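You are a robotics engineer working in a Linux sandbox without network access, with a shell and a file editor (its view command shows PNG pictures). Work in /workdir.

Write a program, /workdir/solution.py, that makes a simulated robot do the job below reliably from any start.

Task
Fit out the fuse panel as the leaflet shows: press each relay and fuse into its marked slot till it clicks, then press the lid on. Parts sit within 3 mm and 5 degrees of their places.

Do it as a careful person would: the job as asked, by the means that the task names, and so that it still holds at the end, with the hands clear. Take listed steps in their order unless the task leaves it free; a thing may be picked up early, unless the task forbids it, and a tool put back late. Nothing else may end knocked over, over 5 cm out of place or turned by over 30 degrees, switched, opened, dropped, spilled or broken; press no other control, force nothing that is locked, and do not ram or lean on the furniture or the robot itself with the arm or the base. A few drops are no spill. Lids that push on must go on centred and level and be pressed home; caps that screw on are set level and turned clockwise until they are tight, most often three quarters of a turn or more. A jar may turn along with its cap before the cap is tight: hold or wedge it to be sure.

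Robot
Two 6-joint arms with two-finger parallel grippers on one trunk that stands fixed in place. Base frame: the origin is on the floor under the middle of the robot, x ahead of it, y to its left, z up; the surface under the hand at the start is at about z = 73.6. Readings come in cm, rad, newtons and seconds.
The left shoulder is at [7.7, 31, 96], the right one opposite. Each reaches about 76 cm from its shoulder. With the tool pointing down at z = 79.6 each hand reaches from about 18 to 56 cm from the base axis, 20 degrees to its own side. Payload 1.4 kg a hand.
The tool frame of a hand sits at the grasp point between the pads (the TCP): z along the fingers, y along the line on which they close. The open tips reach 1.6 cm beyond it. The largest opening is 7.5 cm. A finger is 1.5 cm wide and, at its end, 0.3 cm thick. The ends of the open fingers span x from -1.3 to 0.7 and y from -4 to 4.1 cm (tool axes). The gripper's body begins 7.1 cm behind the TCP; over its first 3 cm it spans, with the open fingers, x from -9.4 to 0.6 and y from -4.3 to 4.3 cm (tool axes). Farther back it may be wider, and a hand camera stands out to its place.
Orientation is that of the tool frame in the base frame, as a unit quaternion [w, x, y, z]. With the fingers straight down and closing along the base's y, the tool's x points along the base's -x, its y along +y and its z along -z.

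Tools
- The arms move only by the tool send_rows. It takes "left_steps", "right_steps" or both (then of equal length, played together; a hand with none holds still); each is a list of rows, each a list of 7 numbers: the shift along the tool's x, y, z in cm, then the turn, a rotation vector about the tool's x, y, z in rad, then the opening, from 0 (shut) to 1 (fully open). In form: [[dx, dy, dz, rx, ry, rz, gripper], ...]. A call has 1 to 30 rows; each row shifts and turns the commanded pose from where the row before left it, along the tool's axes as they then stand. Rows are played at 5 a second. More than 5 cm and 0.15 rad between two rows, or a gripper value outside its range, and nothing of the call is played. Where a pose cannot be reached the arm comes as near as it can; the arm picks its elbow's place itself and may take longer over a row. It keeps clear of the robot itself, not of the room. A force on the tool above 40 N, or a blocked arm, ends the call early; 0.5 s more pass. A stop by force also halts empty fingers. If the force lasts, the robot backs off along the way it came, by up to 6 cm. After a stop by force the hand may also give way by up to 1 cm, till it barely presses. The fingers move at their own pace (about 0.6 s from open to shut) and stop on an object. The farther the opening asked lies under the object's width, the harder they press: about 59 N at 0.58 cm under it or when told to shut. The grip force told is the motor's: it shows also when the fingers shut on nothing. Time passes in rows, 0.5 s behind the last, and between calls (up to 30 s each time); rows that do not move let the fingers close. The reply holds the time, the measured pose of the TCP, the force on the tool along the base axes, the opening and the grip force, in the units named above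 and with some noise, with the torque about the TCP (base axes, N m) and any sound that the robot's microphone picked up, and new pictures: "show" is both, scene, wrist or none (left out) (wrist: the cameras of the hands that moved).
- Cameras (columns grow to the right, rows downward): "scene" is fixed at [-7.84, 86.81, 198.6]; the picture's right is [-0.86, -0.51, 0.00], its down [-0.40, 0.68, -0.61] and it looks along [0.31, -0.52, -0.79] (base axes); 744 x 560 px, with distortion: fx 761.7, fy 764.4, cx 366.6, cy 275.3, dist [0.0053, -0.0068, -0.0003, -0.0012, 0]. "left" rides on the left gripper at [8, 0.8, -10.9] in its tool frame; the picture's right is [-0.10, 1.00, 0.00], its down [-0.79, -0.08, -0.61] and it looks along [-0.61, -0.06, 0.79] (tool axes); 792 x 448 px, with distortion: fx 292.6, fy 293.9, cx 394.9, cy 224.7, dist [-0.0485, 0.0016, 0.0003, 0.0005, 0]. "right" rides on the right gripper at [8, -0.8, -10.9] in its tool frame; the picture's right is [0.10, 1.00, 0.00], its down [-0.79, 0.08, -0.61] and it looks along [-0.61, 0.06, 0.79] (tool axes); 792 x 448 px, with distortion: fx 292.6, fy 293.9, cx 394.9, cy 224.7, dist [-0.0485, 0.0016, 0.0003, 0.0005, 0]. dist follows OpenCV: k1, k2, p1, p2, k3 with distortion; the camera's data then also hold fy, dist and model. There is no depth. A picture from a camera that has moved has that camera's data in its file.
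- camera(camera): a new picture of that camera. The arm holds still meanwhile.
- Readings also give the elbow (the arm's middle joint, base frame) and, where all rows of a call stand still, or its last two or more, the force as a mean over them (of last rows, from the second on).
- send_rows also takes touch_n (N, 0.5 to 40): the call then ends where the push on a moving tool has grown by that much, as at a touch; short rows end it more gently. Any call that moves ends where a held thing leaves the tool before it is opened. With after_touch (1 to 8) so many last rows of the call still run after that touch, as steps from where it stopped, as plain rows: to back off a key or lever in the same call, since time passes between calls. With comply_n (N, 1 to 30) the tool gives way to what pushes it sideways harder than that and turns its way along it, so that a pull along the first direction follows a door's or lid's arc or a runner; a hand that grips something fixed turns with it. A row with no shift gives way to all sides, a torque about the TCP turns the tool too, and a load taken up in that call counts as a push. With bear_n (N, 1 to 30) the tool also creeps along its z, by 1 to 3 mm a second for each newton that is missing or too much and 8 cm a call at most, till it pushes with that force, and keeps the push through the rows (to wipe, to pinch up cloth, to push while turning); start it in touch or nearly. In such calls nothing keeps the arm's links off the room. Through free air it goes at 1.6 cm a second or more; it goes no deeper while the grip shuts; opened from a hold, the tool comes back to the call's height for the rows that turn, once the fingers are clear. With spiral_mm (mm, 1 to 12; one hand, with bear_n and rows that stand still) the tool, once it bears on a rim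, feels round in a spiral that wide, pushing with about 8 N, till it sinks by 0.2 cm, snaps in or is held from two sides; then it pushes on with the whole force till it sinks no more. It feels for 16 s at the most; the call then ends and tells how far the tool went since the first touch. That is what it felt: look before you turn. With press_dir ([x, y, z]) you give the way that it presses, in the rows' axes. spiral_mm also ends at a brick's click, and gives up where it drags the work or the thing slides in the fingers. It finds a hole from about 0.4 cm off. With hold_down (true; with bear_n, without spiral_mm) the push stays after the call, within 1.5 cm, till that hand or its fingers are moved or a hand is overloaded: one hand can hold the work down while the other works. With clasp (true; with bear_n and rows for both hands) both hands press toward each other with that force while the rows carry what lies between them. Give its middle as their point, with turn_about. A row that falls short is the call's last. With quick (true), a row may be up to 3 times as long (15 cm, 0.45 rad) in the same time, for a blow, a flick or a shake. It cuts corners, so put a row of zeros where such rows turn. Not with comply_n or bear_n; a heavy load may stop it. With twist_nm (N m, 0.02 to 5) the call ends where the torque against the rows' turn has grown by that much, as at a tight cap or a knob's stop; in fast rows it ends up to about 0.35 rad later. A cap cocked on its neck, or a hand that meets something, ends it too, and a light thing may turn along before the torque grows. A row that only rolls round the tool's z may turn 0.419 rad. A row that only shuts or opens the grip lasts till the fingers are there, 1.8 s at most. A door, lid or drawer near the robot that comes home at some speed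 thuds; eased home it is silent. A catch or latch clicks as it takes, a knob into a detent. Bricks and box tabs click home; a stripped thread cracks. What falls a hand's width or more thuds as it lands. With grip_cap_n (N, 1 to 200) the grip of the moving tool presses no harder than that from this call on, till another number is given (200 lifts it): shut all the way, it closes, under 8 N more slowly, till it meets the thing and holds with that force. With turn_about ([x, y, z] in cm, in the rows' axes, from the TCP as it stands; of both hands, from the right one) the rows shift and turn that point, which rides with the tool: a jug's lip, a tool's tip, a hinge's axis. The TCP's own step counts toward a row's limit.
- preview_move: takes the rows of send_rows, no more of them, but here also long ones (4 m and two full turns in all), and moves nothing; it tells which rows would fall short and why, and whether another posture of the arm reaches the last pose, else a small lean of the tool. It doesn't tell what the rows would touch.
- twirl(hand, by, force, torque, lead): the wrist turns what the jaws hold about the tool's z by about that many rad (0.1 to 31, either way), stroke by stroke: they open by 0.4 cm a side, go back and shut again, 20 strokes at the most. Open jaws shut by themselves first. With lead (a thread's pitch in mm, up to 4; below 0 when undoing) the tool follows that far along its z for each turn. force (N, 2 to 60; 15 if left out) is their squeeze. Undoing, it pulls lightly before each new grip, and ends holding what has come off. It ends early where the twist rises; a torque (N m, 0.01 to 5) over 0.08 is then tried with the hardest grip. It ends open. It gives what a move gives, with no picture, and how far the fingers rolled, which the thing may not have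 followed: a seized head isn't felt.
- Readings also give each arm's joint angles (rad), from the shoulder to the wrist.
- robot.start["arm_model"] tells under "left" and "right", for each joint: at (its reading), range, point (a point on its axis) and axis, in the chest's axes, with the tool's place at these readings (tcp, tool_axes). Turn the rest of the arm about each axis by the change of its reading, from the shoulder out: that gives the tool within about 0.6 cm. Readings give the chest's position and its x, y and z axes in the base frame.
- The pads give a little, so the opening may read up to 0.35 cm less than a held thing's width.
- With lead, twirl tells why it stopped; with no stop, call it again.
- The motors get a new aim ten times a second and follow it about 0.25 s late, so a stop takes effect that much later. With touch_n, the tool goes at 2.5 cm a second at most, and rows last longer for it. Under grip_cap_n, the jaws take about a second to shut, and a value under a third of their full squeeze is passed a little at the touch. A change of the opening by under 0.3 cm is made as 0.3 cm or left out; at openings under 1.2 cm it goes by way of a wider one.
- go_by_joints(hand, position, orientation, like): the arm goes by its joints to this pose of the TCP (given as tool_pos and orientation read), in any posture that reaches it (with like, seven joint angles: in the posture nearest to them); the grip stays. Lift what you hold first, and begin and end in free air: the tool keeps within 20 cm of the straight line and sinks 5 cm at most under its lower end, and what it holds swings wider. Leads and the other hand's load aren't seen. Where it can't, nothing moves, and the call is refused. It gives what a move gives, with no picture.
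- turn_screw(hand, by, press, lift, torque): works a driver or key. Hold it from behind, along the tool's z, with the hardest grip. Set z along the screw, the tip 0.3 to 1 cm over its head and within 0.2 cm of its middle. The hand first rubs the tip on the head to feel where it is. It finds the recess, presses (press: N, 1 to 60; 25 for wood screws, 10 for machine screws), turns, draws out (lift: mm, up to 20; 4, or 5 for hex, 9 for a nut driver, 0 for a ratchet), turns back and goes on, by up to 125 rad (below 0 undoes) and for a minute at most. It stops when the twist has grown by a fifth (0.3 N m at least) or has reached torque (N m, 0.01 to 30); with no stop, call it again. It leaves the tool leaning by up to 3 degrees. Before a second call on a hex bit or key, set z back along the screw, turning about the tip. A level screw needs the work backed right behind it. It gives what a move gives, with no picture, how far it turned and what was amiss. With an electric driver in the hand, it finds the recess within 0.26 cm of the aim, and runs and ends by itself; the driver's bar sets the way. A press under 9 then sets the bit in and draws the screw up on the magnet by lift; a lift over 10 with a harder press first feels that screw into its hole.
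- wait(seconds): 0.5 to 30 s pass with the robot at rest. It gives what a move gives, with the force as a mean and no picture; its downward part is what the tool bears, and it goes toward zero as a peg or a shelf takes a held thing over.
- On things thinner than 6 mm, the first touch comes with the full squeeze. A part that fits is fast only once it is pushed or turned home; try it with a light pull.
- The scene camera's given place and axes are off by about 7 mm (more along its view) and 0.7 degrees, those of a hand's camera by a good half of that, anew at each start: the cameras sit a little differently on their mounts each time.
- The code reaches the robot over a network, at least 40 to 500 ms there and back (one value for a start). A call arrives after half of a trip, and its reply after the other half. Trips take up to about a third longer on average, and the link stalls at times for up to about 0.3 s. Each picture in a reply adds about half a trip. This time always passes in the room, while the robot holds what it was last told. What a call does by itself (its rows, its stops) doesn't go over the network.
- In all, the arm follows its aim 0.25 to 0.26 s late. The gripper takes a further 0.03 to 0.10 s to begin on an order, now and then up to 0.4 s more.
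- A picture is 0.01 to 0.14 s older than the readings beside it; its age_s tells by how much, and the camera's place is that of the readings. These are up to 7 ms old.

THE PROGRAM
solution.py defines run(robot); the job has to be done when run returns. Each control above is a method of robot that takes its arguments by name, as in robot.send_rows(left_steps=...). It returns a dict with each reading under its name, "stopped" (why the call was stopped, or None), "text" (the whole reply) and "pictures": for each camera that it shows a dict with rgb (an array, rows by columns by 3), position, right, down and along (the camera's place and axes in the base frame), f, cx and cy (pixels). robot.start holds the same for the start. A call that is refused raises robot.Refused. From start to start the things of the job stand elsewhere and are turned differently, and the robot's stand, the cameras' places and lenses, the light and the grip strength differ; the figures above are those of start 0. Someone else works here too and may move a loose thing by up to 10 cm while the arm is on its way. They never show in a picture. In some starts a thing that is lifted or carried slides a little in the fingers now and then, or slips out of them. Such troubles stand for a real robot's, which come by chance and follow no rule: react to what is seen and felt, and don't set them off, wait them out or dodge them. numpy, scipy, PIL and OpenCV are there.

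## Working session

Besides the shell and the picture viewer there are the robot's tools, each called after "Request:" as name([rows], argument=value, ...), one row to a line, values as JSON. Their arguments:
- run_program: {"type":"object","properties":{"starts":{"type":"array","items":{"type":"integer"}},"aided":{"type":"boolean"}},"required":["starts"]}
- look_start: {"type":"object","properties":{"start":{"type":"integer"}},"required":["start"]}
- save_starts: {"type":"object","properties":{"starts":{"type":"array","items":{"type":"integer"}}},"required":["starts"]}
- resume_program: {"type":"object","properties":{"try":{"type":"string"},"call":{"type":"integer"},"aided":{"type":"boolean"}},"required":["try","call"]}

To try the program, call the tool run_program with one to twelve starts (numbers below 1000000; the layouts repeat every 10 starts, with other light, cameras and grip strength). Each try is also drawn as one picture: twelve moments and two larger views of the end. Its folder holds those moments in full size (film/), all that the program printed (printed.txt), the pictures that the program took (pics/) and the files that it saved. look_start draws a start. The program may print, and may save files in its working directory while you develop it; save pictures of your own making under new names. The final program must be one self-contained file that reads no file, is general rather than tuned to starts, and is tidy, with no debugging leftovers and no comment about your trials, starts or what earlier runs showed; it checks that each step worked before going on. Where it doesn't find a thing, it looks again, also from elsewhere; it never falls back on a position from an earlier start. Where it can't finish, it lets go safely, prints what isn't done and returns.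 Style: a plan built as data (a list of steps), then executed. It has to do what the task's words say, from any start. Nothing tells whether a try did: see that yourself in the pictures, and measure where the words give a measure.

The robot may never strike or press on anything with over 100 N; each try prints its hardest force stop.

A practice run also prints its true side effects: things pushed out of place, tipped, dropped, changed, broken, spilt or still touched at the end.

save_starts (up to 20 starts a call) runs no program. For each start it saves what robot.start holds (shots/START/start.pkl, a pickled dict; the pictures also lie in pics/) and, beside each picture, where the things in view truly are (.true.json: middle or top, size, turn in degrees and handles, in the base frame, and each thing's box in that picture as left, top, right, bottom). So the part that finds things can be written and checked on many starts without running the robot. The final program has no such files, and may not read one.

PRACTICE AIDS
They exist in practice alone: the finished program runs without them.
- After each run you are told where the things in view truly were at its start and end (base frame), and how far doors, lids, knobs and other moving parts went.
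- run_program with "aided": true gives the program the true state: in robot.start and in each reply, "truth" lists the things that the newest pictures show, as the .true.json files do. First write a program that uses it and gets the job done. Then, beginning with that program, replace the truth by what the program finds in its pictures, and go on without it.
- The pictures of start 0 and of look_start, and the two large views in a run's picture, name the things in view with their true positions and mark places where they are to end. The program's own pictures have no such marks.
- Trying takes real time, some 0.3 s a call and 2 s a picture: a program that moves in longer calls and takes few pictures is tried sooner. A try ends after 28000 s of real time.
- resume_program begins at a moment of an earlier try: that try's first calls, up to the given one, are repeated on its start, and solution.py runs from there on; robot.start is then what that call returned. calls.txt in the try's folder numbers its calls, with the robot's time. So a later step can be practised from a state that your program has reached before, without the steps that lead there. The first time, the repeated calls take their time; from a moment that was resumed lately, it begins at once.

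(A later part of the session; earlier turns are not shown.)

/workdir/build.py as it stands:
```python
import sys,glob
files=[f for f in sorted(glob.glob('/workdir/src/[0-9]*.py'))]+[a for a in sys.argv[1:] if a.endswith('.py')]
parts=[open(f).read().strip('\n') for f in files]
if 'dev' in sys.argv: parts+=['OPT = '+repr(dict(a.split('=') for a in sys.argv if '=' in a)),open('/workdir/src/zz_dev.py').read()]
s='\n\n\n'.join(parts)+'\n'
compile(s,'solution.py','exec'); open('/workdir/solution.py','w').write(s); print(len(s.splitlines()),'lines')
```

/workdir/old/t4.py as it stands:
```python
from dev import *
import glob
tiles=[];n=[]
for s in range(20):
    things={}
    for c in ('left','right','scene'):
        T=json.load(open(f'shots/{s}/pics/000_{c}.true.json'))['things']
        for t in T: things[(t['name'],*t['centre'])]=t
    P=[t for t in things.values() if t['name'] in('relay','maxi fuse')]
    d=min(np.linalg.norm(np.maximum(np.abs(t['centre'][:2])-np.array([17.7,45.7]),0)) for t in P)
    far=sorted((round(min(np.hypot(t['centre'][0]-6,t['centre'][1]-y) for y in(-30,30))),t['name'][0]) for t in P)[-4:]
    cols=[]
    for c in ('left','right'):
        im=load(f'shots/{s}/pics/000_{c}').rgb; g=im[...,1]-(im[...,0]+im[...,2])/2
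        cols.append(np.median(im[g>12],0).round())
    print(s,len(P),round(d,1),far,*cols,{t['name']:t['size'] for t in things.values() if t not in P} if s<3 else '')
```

```bash
cd /workdir && cat src/84_finding.py src/80_moving.py; cat dev.py ex31.py
```

```text
# ---------------------------------------------------------------- finding things

SURE_MATCH = 1.6


@dataclass
class Match:
    """How well the colour fits, how well everything does, and how clear it is which way the blades point."""

    colour: float
    overall: float
    clarity: float
    pose: np.ndarray


class Finder(Observer):
    """Keeps track of where the loose things are."""

    def hidden(self, thing, view, pose=None):
        """The share of the thing's grip that other things hide in the view."""
        middle, half = thing.shape.grip
        corners = apply(thing.pose if pose is None else pose, middle + 0.8 * CORNERS * half)
        rays = np.linspace(corners, view.pose[:3, 3], 60)
        heights = look_up(self.bench.heights([other for other in self.bench.things if other is not thing]), rays)
        return np.any(rays[..., 2] < self.bench.level + heights, axis=0).mean()

    def best_views(self, views, thing, pose):
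        def worth(view):
            ray = (view.pose - pose)[:3, 3]
            shown = sample(view.clear, view.project(pose[:3, 3] + CORNERS * [2, 2, 1])).mean()
            return shown and (shown * (1 - 0.9 * self.hidden(thing, view, pose))) ** 3 * ray[2] ** 2 / length(ray) ** 4

        return [view for view in sorted(views, key=worth, reverse=True)[:5] if worth(view) > 0]

    def spot(self, thing, views, area, rest):
        """The best match for the thing, resting in that way, within an area of the bench.

        The lid has to be dark from top to foot, which tells it from the drawings on the leaflet.
        """
        shape = thing.shape
        half = np.abs(rest[:3, :3]) @ shape.half
        heights = rest[2, 3] + half[2] * np.array([1, -0.9] if shape is LID else [1])
        score, centre, yaw = best_rectangle(self.bench.overlay(views, thing.kind, heights) * area, half[:2])
        ground = level_pose(yaw, [*centre, self.bench.level])
        views = self.best_views(views, thing, ground @ rest)
        turns = level_pose(np.arange(0, 4, 1 if shape is RELAY else 2) * np.pi / 2) @ rest
        evidence = 0.1 * (length(rotvec(inverse(thing.pose) @ ground @ turns)) < np.pi / 4)
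        steps, shares = [np.zeros(6)], [0.05]
        for view in views:
            pose, share = snap(view, shape.body, ground @ rest, level_spread(rest))
            steps.append(difference(ground, pose @ inverse(rest)) * [1, 1, 0, 0, 0, 1])
            shares.append(share)
            evidence += [share * blade_evidence(view, shape, pose @ inverse(rest) @ turn) for turn in turns]
        pose = nudge(ground, np.average(steps, axis=0, weights=np.square(shares))) @ turns[evidence.argmax()]
        agreement = sum(snap(view, shape.body, pose, level_spread(pose, 0, 0), 0.2)[1] for view in views) / max(len(views), 1)
        second, first = np.sort(evidence)[-2:] / (sum(shares) + 0.5)
        return Match(score, score + agreement + first, first - second, pose)

    def identify(self, thing, views, area, rests, levels=(0,)):
        """The best convincing match for the thing in the area, on the tops at those levels where nothing else lies."""
        others = self.bench.heights([other for other in self.bench.things if other not in (thing, self.panel)])
        others = np.maximum(others, PANEL_HEIGHT * (self.bench.heights([self.panel]) > PANEL_HEIGHT / 2))
        small, matches = thing.small, []
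        area = area & (self.bench.inland > 0) & (small * self.bench.fixed == 0)
        for level, rest in product(levels, rests):
            vacant = area & (np.abs(others - level) < 0.1)
            for _ in range(3 if small else 1):
                match = self.spot(thing, views, vacant, raised(rest, level))
                if match.colour > 0.4 and match.overall > 1.2 * small + 0.3 * (level > 0):
                    match.overall += 0.15 * (rest[2, :3] @ thing.pose[2, :3] > 0.9) - 0.3 * (level > 0)
                    matches.append(match)
                if match.colour < 0.4 or match.overall > SURE_MATCH:
                    break
                vacant &= fill_hull(blank_map(), cells(apply(match.pose, thing.shape.corners[0])), 1) == 0
        return max(matches, key=lambda match: match.overall, default=None)

    def enter(self, things, views):
        """Puts those of the things on the chart that the views show, and gives the others."""
        for thing in things:
            match = self.identify(thing, views, self.bench.top, thing.shape.rests[:1])
            if match:
                thing.pose = match.pose
                thing.lost = thing.small and (match.clarity < 0.1 or match.overall < SURE_MATCH)
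                self.bench.things.append(thing)
        return [thing for thing in things if thing not in self.bench.things]

    def take_stock(self):
        self.bench.things = [self.panel]
        large = [("stand", shape) for shape in STANDS] + [("lid", LID)]
        for stock in large, [(kind, shape_of(kind)) for row in LEAFLET[::-1] for kind in row]:
            missing = [Thing(kind, shape, self.panel.pose) for kind, shape in stock]
            missing = self.enter(missing, self.views)
            for look_again in self.fill_gaps, self.look_afresh:
                missing = missing and self.enter(missing, look_again())
            self.bench.chart(self.views)
        pale = [thing for thing in self.bench.things if thing.kind in ("FAN", "MAIN")]
        for thing, kind in zip(sorted(pale, key=self.whiteness), sorted(thing.kind for thing in pale)):
            thing.kind = kind
        self.views = []
        self.choose_parking()

    def whiteness(self, thing):
        """The main relay is lighter and a little warmer than the fans' relays."""
        top, values, weights = thing.place + grid([-0.6, 0, 0.6], [-0.6, 0, 0.6], [1.4]), [0.0], [1e-6]
        for view in self.best_views(self.views, thing, thing.pose):
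            red, green, blue = np.median(sample(view.rgb, view.project(top)), axis=0) + 1
            shown = np.median(sample(likeness(view, thing.kind) * view.clear, view.project(top)))
            values.append(np.log(green * red / blue / view.brightness))
            weights.append((shown * unit(view.pose[:3, 3] - thing.place)[2]) ** 2)
        return np.average(values, weights=weights)

    def refine(self, thing, view, reach):
        """Corrects the thing's pose from a close picture; tells whether the picture shows it there."""
        if self.hidden(thing, view) > 0.3:
            return False
        spread = level_spread(thing.pose, 0.5, 0.03) if thing.shape is LID or thing.seated else level_spread(thing.pose)
        pose, share = snap(view, thing.shape.grip, thing.pose, spread, reach)
        agrees = share > (0.2 if thing.shape is LID else 0.33)
        if thing.shape is FUSE and share < 0.6:
            crosswise = frame(rot(np.pi / 2 * UP) @ pose[:3, :3], pose[:3, 3])
            agrees &= snap(view, thing.shape.grip, crosswise, spread, reach)[1] < share + 0.1
        turn = rotvec(pose @ inverse(thing.pose)) * UP
        if agrees and not (thing.seated and length(turn) > 0.08):
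            thing.pose = frame(rot(turn) @ thing.pose[:3, :3], [*pose[:2, 3], thing.place[2]])
        return agrees

    def confirm(self, thing, view):
        if not self.refine(thing, view, 0.8) and not (thing.vouched or thing.seated):
            thing.lost = True
            raise Setback(f"the {thing.kind} is not where it was")
        thing.vouched = False

    def search(self, thing):
        """Looks for a thing round its last place, then all over the bench. A thing that is not found is forgotten."""
        around = thing.place * [1, 1, 0] + grid(np.arange(-12, 13, 3), np.arange(-12, 13, 3), [self.bench.level])
        near = fill_hull(blank_map(), cells(around + length(thing.shape.half) * np.sign(around - thing.place)), 1) > 0
        tops = [0] if thing.shape is LID else [0, 2 * STANDS[0].half[2], PANEL_HEIGHT, 2 * LID.half[2]]
        rounds, views, thing.lost = [(self.bench_points(), 9, self.bench.top, tops)], [], True
        if thing in self.bench.things:
            rounds.insert(0, (around, 3, near, [0]))
        for points, count, area, levels in rounds:
            views += self.scan(points, count, (12, 30))
            match = self.identify(thing, views, area, thing.shape.rests, levels)
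            if match:
                break
        self.bench.things = [other for other in self.bench.things if other is not thing]
        if match:
            thing.vouched = length(match.pose[:3, 3] - thing.place) < 0.7
            thing.pose, thing.lost = match.pose, False
            self.bench.things.append(thing)
# ---------------------------------------------------------------- moving about

BENCH_UNDER_CHEST = 22.0


class Mover:
    """Takes the hands from place to place, clear of everything known."""

    def __init__(self, robot):
        self.robot = robot
        chest = frame(np.transpose(robot.start["chest axes"]), robot.start["chest position"])
        self.arms = [Arm(robot, name, chest) for name in ("left", "right")]
        self.random = np.random.default_rng(0)
        hands = [apply(arm.pose, CORNERS * 12) for arm in self.arms]
        self.bench = Bench(chest[2, 3] - BENCH_UNDER_CHEST, chest, hands)
        self.parking = {arm: self.drawn_in(arm, arm.joints[0]) for arm in self.arms}

    def drawn_in(self, arm, swing):
        place = arm.kin.base * [1, 1, 0] + 19 * heading(swing) + (self.bench.level + 28) * UP
        return arm.kin.within(arm.kin.solve(frame(tool_axes(swing, 0.0), place)), 0.16)

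    def choose_parking(self):
        """An idle arm waits as far out to its side as there is room."""
        obstacles = self.bench.without()
        for arm, swing in product(self.arms, np.arange(-0.3, 1.2, 0.15)):
            posture = self.drawn_in(arm, swing * np.sign(arm.kin.base[1]))
            centres, radii = arm.balls(posture, FULL_OPENING)
            if (obstacles.distance(centres) - radii).min() > 2:
                self.parking[arm] = posture

    def partner(self, arm):
        return self.arms[arm is self.arms[0]]

    def partner_balls(self, arm, parked=True):
        other = self.partner(arm)
        posture = self.parking[other] if parked else other.posture
        centres, radii = other.balls(posture, other.opening)
        hand = apply(other.kin.forward(posture), [[0, 0, -2], [-4.4, 0, -8], [7, 0, -11.5]])
        return np.vstack([hand, centres[radii > 3.5]]), np.append([6, 7.5, 4], radii[radii > 3.5]) + 2

    def park(self, arm):
        if np.abs(arm.posture - self.parking[arm]).max() > 0.1:
            self.travel(arm, self.parking[arm], alone=False)

    def route(self, arm, goal, obstacles):
        """Postures that lead to the goal: up, across by way of a free posture, and down."""
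        kin, start = arm.kin, arm.posture
        other = self.partner_balls(arm, parked=False)
        ends = kin.forward(np.array([start, goal]))
        lifted = kin.solve(raised(ends[:, None], np.array([0, 3, 6, 10, 15, 22])))
        first, last = np.repeat(lifted[0], 6, axis=0), np.tile(lifted[1], (6, 1))
        best = (np.inf, np.inf, None)
        for spread in (0, 0.15, 0.15, 0.3, 0.3, 0.3, 0.3, 0.5, 0.5, 0.5, 0.5, 0.5, 0.7, 0.7, 0.7, 0.7):
            middle = (first + last) / 2 + spread * self.random.normal(size=first.shape)
            inner = [kin.within(posture, 0.16) for posture in (first, middle, last)]
            corners = np.array(np.broadcast_arrays(start, *inner, goal))
            way = np.vstack([np.linspace(a, b, n) for a, b, n in zip(corners, corners[1:], (6, 16, 16, 6))])
            tool = kin.forward(way)
            centres, radii = arm.balls(way, arm.width)
            room = np.minimum(obstacles.clearance(arm, way, max(arm.width, arm.opening), other),
                              (centres[..., 2] - radii).min(axis=-1) - self.bench.level)
            cost = np.abs(np.diff(corners, axis=0) * [1.5, 1.5, 1, 1, 1, 0.7]).max(axis=-1).sum(axis=0)
            if arm.load:
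                load = apply(tool @ arm.hold, arm.load.shape.points)
                gaps = [obstacles.distance(load), obstacles.trunk_distance(load), load[..., 2] - self.bench.level]
                room = np.minimum(room, np.min(gaps, axis=(0, -1)))
                cost += 8 * (not arm.load.small) * (1 - (tool @ arm.hold)[..., 2, 2].min(axis=0))
                cost += 3 * (look_up(self.bench.inland, tool[..., :3, 3]) < 6).mean(axis=0)
            moved = [length(centres - centres[end]).min(axis=-1) for end in (0, -1)]
            wanted = np.minimum(np.minimum(room[0] + 0.25 * moved[0], room[-1] + 0.25 * moved[1]) - 0.2, 2.5)
            lack = np.maximum(wanted - room, 0).max(axis=0)
            cost += 4 * lack + 20 * np.maximum(np.minimum(wanted, 0.8) - room, 0).max(axis=0)
            choice = cost.argmin()
            if cost[choice] < best[0]:
                best = cost[choice], lack[choice], corners[1:, choice]
            if best[1] < 0.3:
                break
        if best[1] > 2:
            raise Setback(f"the {arm.name} arm has no free way")
        return best[2]

    def travel(self, arm, goal, beside=None, alone=True, **options):
        if alone:
            self.park(self.partner(arm))
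        postures = self.route(arm, goal, self.bench.without(arm.load, beside))
        arm.follow(arm.reading_at(postures), **options)
import os
os.environ['OMP_NUM_THREADS']=os.environ['OPENBLAS_NUM_THREADS']='1'
import json,pickle,sys,glob,time
from copy import copy
for f in sorted(glob.glob('/workdir/src/[0-9]*.py')): exec(compile(open(f).read(),f,'exec'))
np.set_printoptions(precision=2,suppress=True,linewidth=200)
def picture(p):
    d=json.load(open(p+'.json')); d['rgb']=cv2.imread(p+'.png')[...,::-1]; return d
class Fake:
    def __init__(s,start): s.start=start
def shot(n): return Fake(pickle.load(open(f'/workdir/shots/{n}/start.pkl','rb')))
def tile(ims,cols,out='/workdir/v/m.png'):
    h=max(i.shape[0] for i in ims);w=max(i.shape[1] for i in ims)
    M=np.zeros(((len(ims)+cols-1)//cols*h,cols*w,3),np.uint8)
    for k,i in enumerate(ims): M[k//cols*h:k//cols*h+i.shape[0],k%cols*w:k%cols*w+i.shape[1]]=np.clip(i if i.ndim==3 else i[...,None],0,255)
    cv2.imwrite(out,M[...,::-1])
def load(run, cls=None):
    """Rebuilds the observer and all views of a run."""
    d=pickle.load(open(f'/workdir/runs/{run}/log.pkl','rb'))
    o=(cls or Observer)(Fake(d['start'])); o.d=d; o.run=run
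    fs=sorted((f for f in glob.glob(f'/workdir/runs/{run}/pics/*.png') if 'scene' not in f),key=lambda f:(int(f.split('/')[-1].split('_')[0]),f))
    k=-1;last=None
    for rec in d['views']:
        if (rec['call'],rec['arm'])!=last:
            k+=1;last=rec['call'],rec['arm']
            pos=(d['calls'][rec['call']-1][1] if rec['call'] else d['start'])[rec['arm']+'_tool_pos']
            def ok(f):
                j=json.load(open(f[:-4]+'.json')); return rec['arm'] in f and length((camera_pose(j)@inverse(o.arms[rec['arm']=='right'].nominal_mount))[:3,3]-pos)<.1
            while k<len(fs) and not ok(fs[k]): k+=1
        rec['file']=fs[k][:-4] if k<len(fs) else None
    return o
def view(o,rec,own=True):
    a=o.arms[rec['arm']=='right']; a.trail=rec['trail']; a.width=rec['width']
    if own and len(rec['errors'])==len(USUAL_ERRORS): a.adopt(rec['errors'])
    v=View(picture(rec['file']),a); v.call=rec['call']; v.rec=rec
    return v
def truth(o,upto=None):
    T={}
    for r in [o.d['start']]+[c[1] for c in o.d['calls'][:upto]]:
        for t in r.get('truth',[]): T[(t['name'],*t['centre'])]=t
    return list(T.values())
def calibrated(run,cls=None):
    G,E=pickle.load(open('/workdir/v/calib.pkl','rb'))[run]
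    o=load(run,cls)
    for a,e in zip(o.arms,E): a.adopt(e)
    o.views=[view(o,r,False) for r in o.d['views']]
    o.panel=Thing('panel',PANEL,G); o.bench.things.append(o.panel); o.bench.level=G[2,3]-4; o.bench.chart(o.views)
    return o
def draw(v,things,im=None,sc=1):
    im=cv2.resize(v.rgb,None,fx=sc,fy=sc,interpolation=cv2.INTER_CUBIC) if im is None else im
    for t in things:
        for box in apply(t.pose,t.shape.corners):
            if apply(inverse(v.pose),box)[:,2].min()<2: continue
            p=(v.project(box)+.5)*sc-.5
            for i in range(8):
                for b in (1,2,4):
                    if not i&b: cv2.line(im,tuple((p[i]*16).astype(int).tolist()),tuple((p[i|b]*16).astype(int).tolist()),(255,0,255),1,cv2.LINE_AA,4)
    return im
def true_pose(t):
    y=np.radians(t['yaw']); c=np.array(t['centre'],float)
    if t['name']=='maxi fuse': y+=np.pi/2
    if t['name'] in('maxi fuse','relay'): c-=.6*heading(y)
    return c,y
def stocked(run,cls=None):
    o=calibrated(run,cls); S=[PANEL,FUSE,RELAY,LID,*STANDS]
    o.bench.things=[o.panel]+[Thing(k,[s for s in S if np.allclose(s.half,b[0,1],atol=.15)][0],p) for k,b,p in pickle.load(open('/workdir/v/stock.pkl','rb'))[run][1:]]
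    o.bench.chart(o.views); return o
def crop(v,t,size=160,cm=7,lines=True):
    c=v.project(t.place); r=cm/2*v.lens[0,0]/apply(inverse(v.pose),t.place)[2]; sc=size/2/r
    w=copy(v); A=np.array([[sc,0,size/2-sc*c[0]],[0,sc,size/2-sc*c[1]],[0,0,1]]); w.lens=A@v.lens; w.rgb=cv2.warpAffine(v.rgb,A[:2],(size,size),flags=cv2.INTER_CUBIC)
    return draw(w,[t] if lines else [])
def state(path):
    """A Worker saved by a dev run."""
    import re
    S=re.search(r'start(\d+)|cache/(\d+)',path); S=S.group(1) or S.group(2)
    N=dict(PANEL=PANEL,FUSE=FUSE,RELAY=RELAY,LID=LID,S0=STANDS[0],S1=STANDS[1],robot=ROBOT)
    class L(pickle.Unpickler):
        def persistent_load(s,k): return PanelPrint(LEAFLET) if k=='marks' else N[k] if k in N else globals()[k]
    return L(open(glob.glob(path)[0],'rb')).load()[1]
def surveyed(run):
    """The Worker after take_stock, with the survey's views."""
    W=state(f'runs/{run}/state4_*.pkl'); n=int(glob.glob(f'runs/{run}/state4_*.pkl')[0].split('_')[-1][:-4])
    o=load(run); o.arms=W.arms; W.o=o
    W.views=[view(o,r,False) for r in o.d['views'] if r['call']<=n]
    return W
def save(W,path):
    N=dict(PANEL=PANEL,FUSE=FUSE,RELAY=RELAY,LID=LID,S0=STANDS[0],S1=STANDS[1],robot=W.robot)
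    class Sv(pickle.Pickler):
        def persistent_id(s,o):
            if o is ROBOT: return 'robot'
            if isinstance(o,PanelPrint): return 'marks'
            if isinstance(o,Shape): return next((k for k,v in N.items() if v is o),None)
            if isinstance(o,type) and o.__module__==Arm.__module__: return o.__name__
    Sv(open(path,'wb')).dump((4,W))
ROBOT=Fake(None)
def experiment(W):
    global LID_BEARING
    lid = W.loose('lid')[0]
    W.search(lid)
    for LID_BEARING in (4, 4, 5, 5, 4, 5):
        m = W.plan_drag(lid, raised(W.panel.pose, LID.half[2] - SEAT_DEPTH))
        if np.isinf(m.cost): print('no drag'); break
        start, yaw = lid.place.copy(), rotvec(lid.pose)[2]
        try: W.make(m)
        except Setback as e: print(e); W.recover(); W.find_lost()
        T = m.goal @ m.grasp
        print(LID_BEARING, 'up', T[2, :3], 'planned', m.goal[:2, 3] - start[:2], 'got', (lid.place - start)[:2], round(np.degrees(rotvec(lid.pose)[2] - yaw)))
```

```bash
cd /workdir && python3 build.py dev && timeout 560 python3 t4.py 8 12 57
```

```text
2327 lines
12 123s 191 MB 19 ['50 A'] 56 moves 4:dl(17,17|17)[65 d7 r0.6] 4:dl(37,37|10)[58 d2 r0.0] 4:dl(25,25|18)[70 d4 r0.7] 4:dl(20,20|17)[66 d14 r0.7] 4:dl(20,20|17)[67 d7 r0.7] 4:dl(25,25|9)[66 d14 r0.7] 4:dl(25,25|17)[70 d14 r0.7] 4:dl(25,25|17)[68 d14 r0.7] 4:dl(17,17|8)[64 d14 r0.6] 4:cr(61,61|9) 4:rl(53,-37|3)[30 A 74>66 sl0.55] 4:dl(20,20|17)[66 d14 r0.7] 4:dl(20,20|17)[65 d14 r0.7] 4:dl(25,25|9)[68 d14 r0.7] 4:rl(53,-37|5)[50 A 79>66 sl0.30] 4:cl(24,24|7) 4:rr(61,-29|5)[60 A 80>70 sl0.55] 4:dr(25,25|16)[70 d14 r0.7] 4:dr(17,17|16)[66 d14 r0.6] 4:dr(37,37|8)[60 d14 r0.0] 6:dr(37,37|10)[60 d14 r0.0] 6:cr(48,-42|8) 7:cr(-42,48|9) 7:fl(-26,64|4) 8:cr(48,-42|8) 20:fl(61,61|4)
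8 138s 198 MB 19 ['MAIN', 'PUMP'] 56 moves 4:cr(42,42|9) 4:dl(37,37|8)[62 d14 r0.0] 4:dl(25,25|13)[71 d4 r0.7] 4:sr(25,25|3) 4:dr(25,25|10)[65 d14 r0.7] 4:cr(48,48|7) 4:rl(64,-26|4)[50 A 77>70 sl0.55] 4:dl(25,25|17)[70 d10 r0.7] 4:dl(25,25|9)[69 d14 r0.7] 4:cl(64,64|10) 4:rl(-34,56|5)[20 A 78>71 sl0.55] 4:dl(25,25|11)[71 d7 r0.7] 4:rl(-24,66|7)[60 A 81>70 sl0.55] 4:dl(25,25|18)[70 d1 r0.7] 4:dl(25,25|18)[69 d1 r0.7] 4:dl(25,25|17)[69 d5 r0.7] 4:dl(17,17|10)[65 d10 r0.6] 4:rl(61,-29|6)[50 A 82>72 sl0.30] 4:dl(29,29|17)[72 d14 r0.8] 4:dl(37,37|11)[58 d1 r0.0] 5:cl(-37,53|8) 6:cr(-42,48|9) 6:fl(-26,64|4) 7:cr(40,40|11) 7:cr(-40,50|9) 7:fr(-26,64|5) 8:cr(48,-42|7) 20:fl(64,64|4)
57 110s 191 MB 19 [] 46 moves 4:dl(20,20|9)[66 d14 r0.7] 4:dl(25,25|9)[70 d14 r0.7] 4:sr(35,35|11) 4:cr(61,61|8) 4:rl(53,-37|3)[50 A 75>67 sl0.55] 4:dl(20,20|10)[67 d5 r0.7] 6:cr(47,47|10) 6:cr(12,12|10) 6:cr(-42,48|7) 7:cr(48,-42|13) 7:cr(34,34|11) 7:cr(-42,48|9) 7:fl(-26,64|7) 8:cl(48,-42|8) 8:fr(-26,64|4) 9:cr(47,47|10) 9:cr(-40,50|8) 20:fr(64,64|4)
```

```bash
cd /workdir && rm -f STOP && mv cache/15.pkl old/15_ctx11.pkl && python3 build.py dev cache=1 cap=4200 setbacks=30 && df -h /workdir | tail -1 && du -sh runs
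```

```text
2327 lines
/dev/vda        252G   21G   62G  25% /
18G	runs
```

Request:
run_program(starts=[57,8,12,15,100,101,103,104,106,109])

```text
start 57: the program ran to its end; ended at 3320 s after 1093 calls; force stops 0; side effects: none; picture: runs/036_start57/film.png
truly, at the start (base frame, cm): relay middle [54.0, -10.2, 76.1], turned 97.0 degrees; relay middle [49.1, -32.9, 76.1], turned 173.0 degrees; relay middle [47.4, -24.4, 76.1], turned 0.0 degrees; relay middle [62.6, -45.4, 76.1], turned -142.0 degrees; relay middle [53.9, 4.0, 76.1], turned -126.0 degrees; maxi fuse middle [53.4, 16.8, 75.2], turned 148.0 degrees; maxi fuse middle [53.3, 46.3, 75.2], turned -29.0 degrees; maxi fuse middle [74.5, 41.3, 75.2], turned 107.0 degrees; maxi fuse middle [41.1, 18.3, 75.2], turned 20.0 degrees; maxi fuse middle [54.6, -2.1, 75.2], turned 26.0 degrees; maxi fuse middle [69.9, 21.4, 75.2], turned 74.0 degrees; maxi fuse middle [51.0, 27.2, 75.2], turned 117.0 degrees; maxi fuse middle [69.6, 47.4, 75.2], turned 157.0 degrees; maxi fuse middle [78.3, 11.8, 75.2], turned 62.0 degrees; maxi fuse middle [42.4, 12.7, 75.2], turned 58.0 degrees; fuse panel lid middle [79.2, -31.8, 78.2], turned -67.0 degrees
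truly, at the end (base frame, cm): relay middle [69.9, 10.9, 79.6], turned -81.0 degrees; relay middle [70.6, 6.6, 79.5], turned 99.0 degrees; relay middle [71.3, 2.2, 79.5], turned 99.0 degrees; relay middle [72.7, -6.5, 79.6], turned 99.0 degrees; relay middle [72.0, -2.1, 79.6], turned 99.0 degrees; maxi fuse middle [68.3, -7.2, 79.3], turned 99.0 degrees; maxi fuse middle [67.6, -2.8, 79.3], turned 99.0 degrees; maxi fuse middle [67.0, 1.5, 79.3], turned 99.0 degrees; maxi fuse middle [66.3, 5.9, 79.3], turned 99.0 degrees; maxi fuse middle [65.6, 10.3, 79.3], turned 99.0 degrees; maxi fuse middle [61.2, 9.5, 79.3], turned 99.0 degrees; maxi fuse middle [61.9, 5.2, 79.3], turned 99.0 degrees; maxi fuse middle [62.6, 0.8, 79.3], turned 99.0 degrees; maxi fuse middle [78.3, 11.8, 75.2], turned 62.0 degrees; maxi fuse middle [64.0, -7.9, 79.3], turned 99.0 degrees; fuse panel lid middle [78.0, -22.8, 78.2], turned -66.0 degrees
Not done: fit 50 A into slot 4 of row 3 (it is out of sight or reach).
Not done: press the lid on (an earlier step is not done).

start 8: the program ran to its end; ended at 3990 s after 1315 calls; force stops 1, the hardest at 40 N; side effects: none; picture: runs/036_start8/film.png
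truly, at the start (base frame, cm): relay middle [62.7, -17.9, 75.9], turned -46.0 degrees; relay middle [46.4, -2.4, 75.9], turned -97.0 degrees; relay middle [68.1, -50.8, 75.9], turned -10.0 degrees; relay middle [54.6, -14.8, 75.9], turned -18.0 degrees; relay middle [49.4, -28.7, 75.9], turned -71.0 degrees; maxi fuse middle [86.5, 23.8, 75.0], turned 17.0 degrees; maxi fuse middle [47.9, -14.7, 75.0], turned 95.0 degrees; maxi fuse middle [82.5, 30.7, 75.0], turned 43.0 degrees; maxi fuse middle [76.0, 16.6, 75.0], turned -124.0 degrees; maxi fuse middle [56.0, 20.8, 75.0], turned -104.0 degrees; maxi fuse middle [80.7, 7.3, 75.0], turned -125.0 degrees; maxi fuse middle [65.0, 13.4, 75.2], turned 44.0 degrees; maxi fuse middle [55.9, 6.5, 75.0], turned -18.0 degrees; maxi fuse middle [86.6, 15.2, 75.0], turned 180.0 degrees; maxi fuse middle [43.3, 18.9, 75.0], turned -21.0 degrees; fuse panel lid middle [73.3, -30.6, 78.0], turned 87.0 degrees
truly, at the end (base frame, cm): relay middle [71.8, 7.0, 79.4], turned 88.0 degrees; relay middle [71.6, 2.6, 79.3], turned 88.0 degrees; relay middle [71.5, -1.8, 79.3], turned 88.0 degrees; relay middle [71.3, -6.2, 79.4], turned 88.0 degrees; relay middle [71.1, -10.6, 79.4], turned -92.0 degrees; maxi fuse middle [66.7, -10.5, 79.1], turned 88.0 degrees; maxi fuse middle [67.2, 2.8, 79.2], turned 88.0 degrees; maxi fuse middle [62.5, -5.9, 79.1], turned 88.0 degrees; maxi fuse middle [67.4, 7.2, 79.1], turned 88.0 degrees; maxi fuse middle [63.0, 7.3, 79.1], turned 88.0 degrees; maxi fuse middle [62.7, -1.5, 79.1], turned 88.0 degrees; maxi fuse middle [62.8, 2.9, 79.1], turned 88.0 degrees; maxi fuse middle [67.1, -1.6, 79.1], turned 88.0 degrees; maxi fuse middle [62.3, -10.3, 79.1], turned 88.0 degrees; fuse panel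 lid middle [67.1, -1.6, 80.9], turned 88.0 degrees

start 12: the program ran to its end; ended at 4212 s after 1367 calls; force stops 0; side effects: none; picture: runs/036_start12/film.png
truly, at the start (base frame, cm): relay middle [45.0, -19.6, 76.4], turned -12.0 degrees; relay middle [63.4, -12.4, 76.6], turned -88.0 degrees; relay middle [46.3, -29.2, 76.4], turned -85.0 degrees; relay middle [50.6, 3.6, 76.4], turned 49.0 degrees; relay middle [47.3, -3.3, 76.4], turned -63.0 degrees; maxi fuse middle [82.2, -4.0, 75.4], turned -4.0 degrees; maxi fuse middle [69.7, 19.4, 75.4], turned 167.0 degrees; maxi fuse middle [85.7, 32.3, 75.4], turned -97.0 degrees; maxi fuse middle [76.1, 27.5, 75.4], turned 154.0 degrees; maxi fuse middle [52.7, 11.6, 75.4], turned 102.0 degrees; maxi fuse middle [41.7, 10.3, 75.4], turned 3.0 degrees; maxi fuse middle [78.4, 14.1, 75.4], turned -16.0 degrees; maxi fuse middle [56.0, 19.4, 75.4], turned 96.0 degrees; maxi fuse middle [76.0, 22.1, 75.4], turned 175.0 degrees; maxi fuse middle [41.9, 44.1, 75.4], turned -27.0 degrees; fuse panel lid middle [79.0, -29.8, 78.5], turned 96.0 degrees
truly, at the end (base frame, cm): relay middle [70.3, 11.4, 79.8], turned -88.0 degrees; relay middle [70.5, 7.0, 79.8], turned 92.0 degrees; relay middle [70.6, 2.6, 79.8], turned 92.0 degrees; relay middle [70.8, -1.8, 79.8], turned 92.0 degrees; relay middle [70.9, -6.2, 79.7], turned 92.0 degrees; maxi fuse middle [66.5, -6.4, 79.5], turned 92.0 degrees; maxi fuse middle [66.4, -2.0, 79.5], turned 92.0 degrees; maxi fuse middle [85.7, 32.3, 75.4], turned -97.0 degrees; maxi fuse middle [66.1, 6.9, 79.5], turned 92.0 degrees; maxi fuse middle [65.9, 11.3, 79.5], turned 92.0 degrees; maxi fuse middle [61.6, 11.1, 79.5], turned 92.0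 degrees; maxi fuse middle [61.7, 6.7, 79.5], turned 92.0 degrees; maxi fuse middle [61.8, 2.3, 79.5], turned 92.0 degrees; maxi fuse middle [66.2, 2.5, 79.5], turned 92.0 degrees; maxi fuse middle [62.1, -6.5, 79.5], turned 92.0 degrees; fuse panel lid middle [38.9, 23.7, 78.5], turned 58.0 degrees
olution.py", line 2223, in note
    if os.path.exists('/workdir/STOP') or r['clock'] > s.start['clock'] + float(OPT.get('cap', 2400)) or len(SETBACKS) > int(OPT.get('setbacks', 20)): raise KeyboardInterrupt
                                                                                                                                                       ^^^^^^^^^^^^^^^^^^^^^^^
KeyboardInterrupt

start 15: the program ran to its end; ended at 1913 s after 689 calls; force stops 0; side effects: none; picture: runs/036_start15/film.png
truly, at the start (base frame, cm): relay middle [53.9, -40.4, 75.8], turned -41.0 degrees; relay middle [40.8, 9.8, 75.8], turned 137.0 degrees; relay middle [31.8, -2.9, 75.8], turned -51.0 degrees; relay middle [67.6, -1.8, 75.8], turned 171.0 degrees; relay middle [47.8, -3.7, 76.1], turned -91.0 degrees; maxi fuse middle [43.2, 16.0, 74.9], turned -68.0 degrees; maxi fuse middle [40.2, -1.4, 74.9], turned 126.0 degrees; maxi fuse middle [42.2, 24.1, 74.9], turned -174.0 degrees; maxi fuse middle [66.9, 27.6, 74.9], turned 17.0 degrees; maxi fuse middle [62.3, 33.4, 74.9], turned 71.0 degrees; maxi fuse middle [37.0, 36.6, 74.9], turned 51.0 degrees; maxi fuse middle [56.0, 27.0, 74.9], turned 61.0 degrees; maxi fuse middle [66.4, 19.7, 74.9], turned -5.0 degrees; maxi fuse middle [73.7, 42.6, 74.9], turned -104.0 degrees; maxi fuse middle [63.7, 42.9, 74.9], turned -44.0 degrees; fuse panel lid middle [59.1, -17.9, 77.9], turned -89.0 degrees
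truly, at the end (base frame, cm): fuse panel lid middle [55.4, 11.0, 80.8], turned 89.0 degrees; relay stand middle [47.3, -18.8, 75.3], turned -91.0 degrees

start 100: the program ran to its end; ended at 1510 s after 628 calls; force stops 0; side effects: none; picture: runs/036_start100/film.png
truly, at the start (base frame, cm): relay middle [39.7, -37.4, 76.2], turned 27.0 degrees; relay middle [57.3, -38.9, 76.2], turned 147.0 degrees; relay middle [35.1, -19.0, 76.2], turned 5.0 degrees; relay middle [36.6, -59.0, 76.2], turned 79.0 degrees; relay middle [28.4, -37.3, 76.2], turned 34.0 degrees; maxi fuse middle [35.6, 13.7, 75.2], turned -39.0 degrees; maxi fuse middle [65.3, -20.5, 75.2], turned 76.0 degrees; maxi fuse middle [38.3, 21.3, 75.2], turned 20.0 degrees; maxi fuse middle [57.6, 9.0, 75.2], turned 12.0 degrees; maxi fuse middle [33.3, 8.0, 75.2], turned 89.0 degrees; maxi fuse middle [64.8, 3.6, 75.2], turned 125.0 degrees; maxi fuse middle [67.3, -4.5, 75.2], turned -127.0 degrees; maxi fuse middle [35.6, -8.5, 75.2], turned 99.0 degrees; maxi fuse middle [58.9, 23.2, 75.2], turned 10.0 degrees; maxi fuse middle [40.4, 28.1, 75.2], turned 59.0 degrees; fuse panel lid middle [74.1, -56.0, 78.3], turned 52.0 degrees
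truly, at the end (base frame, cm): relay middle [57.1, -12.3, 79.6], turned -84.0 degrees; relay middle [57.6, -16.7, 79.6], turned 96.0 degrees; relay middle [58.5, -25.4, 79.6], turned -84.0 degrees; relay middle [58.0, -21.1, 79.6], turned -84.0 degrees; maxi fuse middle [52.3, -8.4, 79.3], turned 96.0 degrees; maxi fuse middle [52.8, -12.7, 79.3], turned 96.0 degrees; maxi fuse middle [53.2, -17.1, 79.3], turned 96.0 degrees; maxi fuse middle [53.7, -21.5, 79.3], turned 96.0 degrees; maxi fuse middle [54.1, -25.9, 79.3], turned 96.0 degrees; maxi fuse middle [49.7, -26.3, 79.3], turned 96.0 degrees; maxi fuse middle [48.8, -17.5, 79.3], turned 96.0 degrees; maxi fuse middle [48.4, -13.2, 79.3], turned 96.0 degrees; maxi fuse middle [49.3, -21.9, 79.3], turned 96.0 degrees; maxi fuse middle [48.0, -8.8, 79.3], turned 96.0 degrees; fuse panel lid middle [53.2, -17.1, 81.1], turned 96.0 degrees; relay stand middle [48.8, -47.7, 75.7], turned -84.0 degrees

start 101: the program ran to its end; ended at 1324 s after 529 calls; force stops 0; side effects: none; picture: runs/036_start101/film.png
truly, at the start (base frame, cm): relay middle [36.7, -10.5, 74.6], turned 162.0 degrees; relay middle [52.5, -37.5, 74.6], turned 154.0 degrees; relay middle [35.4, -55.7, 74.6], turned -148.0 degrees; relay middle [37.9, -20.0, 74.6], turned -86.0 degrees; relay middle [46.5, -31.7, 74.6], turned -119.0 degrees; maxi fuse middle [38.1, 23.2, 73.6], turned -86.0 degrees; maxi fuse middle [69.7, -9.1, 73.6], turned -2.0 degrees; maxi fuse middle [57.5, 37.3, 73.6], turned 58.0 degrees; maxi fuse middle [74.0, 11.0, 73.6], turned 102.0 degrees; maxi fuse middle [67.1, 9.5, 73.6], turned 14.0 degrees; maxi fuse middle [40.1, 5.1, 73.6], turned -69.0 degrees; maxi fuse middle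 [52.9, 30.4, 73.6], turned -81.0 degrees; maxi fuse middle [30.1, 4.2, 73.6], turned -88.0 degrees; maxi fuse middle [41.3, -5.2, 73.6], turned 157.0 degrees; maxi fuse middle [40.0, 16.4, 73.6], turned 170.0 degrees; fuse panel lid middle [58.3, -56.3, 76.7], turned 87.0 degrees
truly, at the end (base frame, cm): relay middle [58.0, -3.6, 77.9], turned -100.0 degrees; relay middle [57.3, -7.9, 78.0], turned -100.0 degrees; relay middle [56.5, -12.2, 78.0], turned -100.0 degrees; relay middle [55.7, -16.6, 78.0], turned -100.0 degrees; relay middle [54.9, -20.9, 78.1], turned -100.0 degrees; maxi fuse middle [53.7, -2.8, 77.7], turned 80.0 degrees; maxi fuse middle [52.9, -7.1, 77.7], turned 80.0 degrees; maxi fuse middle [47.0, -15.0, 77.7], turned 80.0 degrees; maxi fuse middle [51.4, -15.8, 77.7], turned 80.0 degrees; maxi fuse middle [50.6, -20.1, 77.7], turned 80.0 degrees; maxi fuse middle [46.3, -19.3, 77.7], turned 80.0 degrees; maxi fuse middle [47.8, -10.6, 77.7], turned 80.0 degrees; maxi fuse middle [48.6, -6.3, 77.7], turned 80.0 degrees; maxi fuse middle [52.1, -11.5, 77.7], turned 80.0 degrees; maxi fuse middle [49.4, -2.0, 77.7], turned 80.0 degrees; fuse panel lid middle [52.2, -11.4, 79.5], turned 80.0 degrees

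start 103: the program ran to its end; ended at 1330 s after 543 calls; force stops 0; side effects: none; picture: runs/036_start103/film.png
truly, at the start (base frame, cm): relay middle [60.9, -24.9, 74.6], turned -143.0 degrees; relay middle [21.8, -31.7, 74.6], turned -157.0 degrees; relay middle [20.8, -39.2, 74.6], turned -144.0 degrees; relay middle [28.1, -10.7, 74.6], turned -27.0 degrees; relay middle [50.3, -27.6, 74.7], turned -131.0 degrees; maxi fuse middle [36.5, 6.0, 73.6], turned 100.0 degrees; maxi fuse middle [61.0, 38.2, 73.6], turned 94.0 degrees; maxi fuse middle [36.6, 37.7, 73.6], turned -22.0 degrees; maxi fuse middle [69.6, 15.6, 73.6], turned -88.0 degrees; maxi fuse middle [57.4, 29.9, 73.6], turned 82.0 degrees; maxi fuse middle [27.2, 15.3, 73.6], turned -12.0 degrees; maxi fuse middle [62.5, 12.3, 73.6], turned -10.0 degrees; maxi fuse middle [43.2, 8.2, 73.6], turned -142.0 degrees; maxi fuse middle [64.9, -12.7, 73.6], turned 99.0 degrees; maxi fuse middle [65.3, 2.6, 73.6], turned -64.0 degrees; fuse panel lid middle [54.8, -43.8, 76.7], turned -96.0 degrees
truly, at the end (base frame, cm): relay middle [53.1, -11.7, 78.0], turned -100.0 degrees; relay middle [52.3, -16.1, 77.9], turned -100.0 degrees; relay middle [51.6, -20.4, 77.9], turned -100.0 degrees; maxi fuse middle [43.7, -14.5, 77.7], turned 80.0 degrees; maxi fuse middle [48.0, -15.3, 77.7], turned 80.0 degrees; maxi fuse middle [47.2, -19.6, 77.7], turned 80.0 degrees; maxi fuse middle [44.4, -10.1, 77.7], turned 80.0 degrees; maxi fuse middle [45.2, -5.8, 77.7], turned 80.0 degrees; maxi fuse middle [48.7, -11.0, 77.7], turned 80.0 degrees; maxi fuse middle [42.9, -18.9, 77.7], turned 80.0 degrees; fuse panel lid middle [48.8, -10.9, 79.5], turned -100.0 degrees; relay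 stand middle [36.2, -39.2, 74.1], turned -100.0 degrees

start 104: the program ran to its end; ended at 1726 s after 738 calls; force stops 0; side effects: none; picture: runs/036_start104/film.png
truly, at the start (base frame, cm): relay middle [74.2, 29.6, 76.3], turned -105.0 degrees; relay middle [51.9, 49.5, 76.3], turned 136.0 degrees; relay middle [44.0, 44.1, 76.6], turned -16.0 degrees; relay middle [50.2, 22.4, 76.3], turned 98.0 degrees; relay middle [29.4, 37.7, 76.3], turned -78.0 degrees; maxi fuse middle [18.9, 74.8, 75.4], turned -83.0 degrees; maxi fuse middle [37.5, 39.0, 75.4], turned -123.0 degrees; maxi fuse middle [24.2, 42.0, 75.4], turned 34.0 degrees; maxi fuse middle [1.8, 49.7, 75.4], turned -70.0 degrees; maxi fuse middle [39.1, 69.1, 75.4], turned 49.0 degrees; maxi fuse middle [12.4, 47.0, 75.4], turned 8.0 degrees; maxi fuse middle [19.6, 89.3, 75.4], turned -7.0 degrees; maxi fuse middle [11.7, 91.0, 75.4], turned -58.0 degrees; maxi fuse middle [14.5, 53.9, 75.4], turned 158.0 degrees; maxi fuse middle [20.7, 48.5, 75.4], turned -114.0 degrees; fuse panel lid middle [75.6, 50.1, 78.4], turned -5.0 degrees
truly, at the end (base frame, cm): fuse panel lid middle [33.1, 55.5, 81.3], turned -31.0 degrees; fuse stand middle [6.4, 69.3, 75.8], turned -30.0 degrees

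start 106: the program ran to its end; ended at 1368 s after 567 calls; force stops 0; side effects: none; picture: runs/036_start106/film.png
truly, at the start (base frame, cm): relay middle [28.8, -45.6, 74.4], turned -131.0 degrees; relay middle [28.6, -55.7, 74.4], turned 110.0 degrees; relay middle [33.6, -34.0, 74.4], turned 7.0 degrees; relay middle [28.0, -63.8, 74.4], turned 160.0 degrees; relay middle [39.4, -66.1, 74.4], turned -1.0 degrees; maxi fuse middle [36.2, -11.8, 73.5], turned -8.0 degrees; maxi fuse middle [36.9, -3.6, 73.5], turned 18.0 degrees; maxi fuse middle [56.8, 29.6, 73.5], turned -10.0 degrees; maxi fuse middle [66.7, -12.7, 73.5], turned 34.0 degrees; maxi fuse middle [71.3, 1.7, 73.5], turned 132.0 degrees; maxi fuse middle [60.7, -2.3, 73.5], turned 91.0 degrees; maxi fuse middle [59.5, -28.3, 73.5], turned 101.0 degrees; maxi fuse middle [62.5, 3.9, 73.5], turned 96.0 degrees; maxi fuse middle [45.5, 23.9, 73.5], turned -117.0 degrees; maxi fuse middle [47.0, -2.1, 73.5], turned 79.0 degrees; fuse panel lid middle [61.5, -50.8, 76.5], turned -5.0 degrees
truly, at the end (base frame, cm): relay middle [56.0, -12.3, 77.8], turned -97.0 degrees; relay middle [55.5, -16.7, 77.8], turned -97.0 degrees; relay middle [53.8, -29.7, 77.8], turned -97.0 degrees; maxi fuse middle [51.7, -11.8, 77.5], turned 83.0 degrees; maxi fuse middle [50.0, -24.9, 77.6], turned 83.0 degrees; maxi fuse middle [45.6, -24.3, 77.5], turned 83.0 degrees; maxi fuse middle [51.1, -16.1, 77.6], turned 83.0 degrees; maxi fuse middle [49.4, -29.2, 77.5], turned 83.0 degrees; maxi fuse middle [45.1, -28.6, 77.6], turned 83.0 degrees; maxi fuse middle [46.8, -15.6, 77.6], turned 83.0 degrees; maxi fuse middle [46.2, -19.9, 77.5], turned 83.0 degrees; maxi fuse middle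 [47.3, -11.1, 77.5], turned 83.0 degrees; fuse panel lid middle [50.6, -20.5, 79.3], turned 83.0 degrees; relay stand middle [39.3, -49.2, 73.9], turned -97.0 degrees

start 109: the program ran to its end; ended at 1562 s after 627 calls; force stops 0; side effects: none; picture: runs/036_start109/film.png
truly, at the start (base frame, cm): relay middle [31.6, -24.8, 75.0], turned 26.0 degrees; relay middle [64.6, 3.5, 75.0], turned 136.0 degrees; relay middle [56.8, -25.8, 75.0], turned 13.0 degrees; relay middle [63.5, 12.2, 75.0], turned -8.0 degrees; relay middle [37.0, -5.9, 75.0], turned 15.0 degrees; maxi fuse middle [28.5, 11.9, 74.1], turned 128.0 degrees; maxi fuse middle [59.7, 19.2, 74.1], turned -169.0 degrees; maxi fuse middle [56.9, 37.5, 74.1], turned -80.0 degrees; maxi fuse middle [30.7, 18.6, 74.1], turned 99.0 degrees; maxi fuse middle [33.7, 4.5, 74.1], turned -55.0 degrees; maxi fuse middle [30.9, 26.2, 74.1], turned 153.0 degrees; maxi fuse middle [29.8, 40.0, 74.1], turned 160.0 degrees; maxi fuse middle [49.7, 46.9, 74.1], turned 19.0 degrees; maxi fuse middle [60.8, 26.7, 74.1], turned 68.0 degrees; maxi fuse middle [35.8, 13.4, 74.1], turned 39.0 degrees; fuse panel lid middle [74.8, -26.0, 77.1], turned -142.0 degrees
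truly, at the end (base frame, cm): fuse panel lid middle [49.3, 8.1, 80.0], turned -79.0 degrees; fuse stand middle [42.0, 37.3, 74.5], turned -79.0 degrees
```

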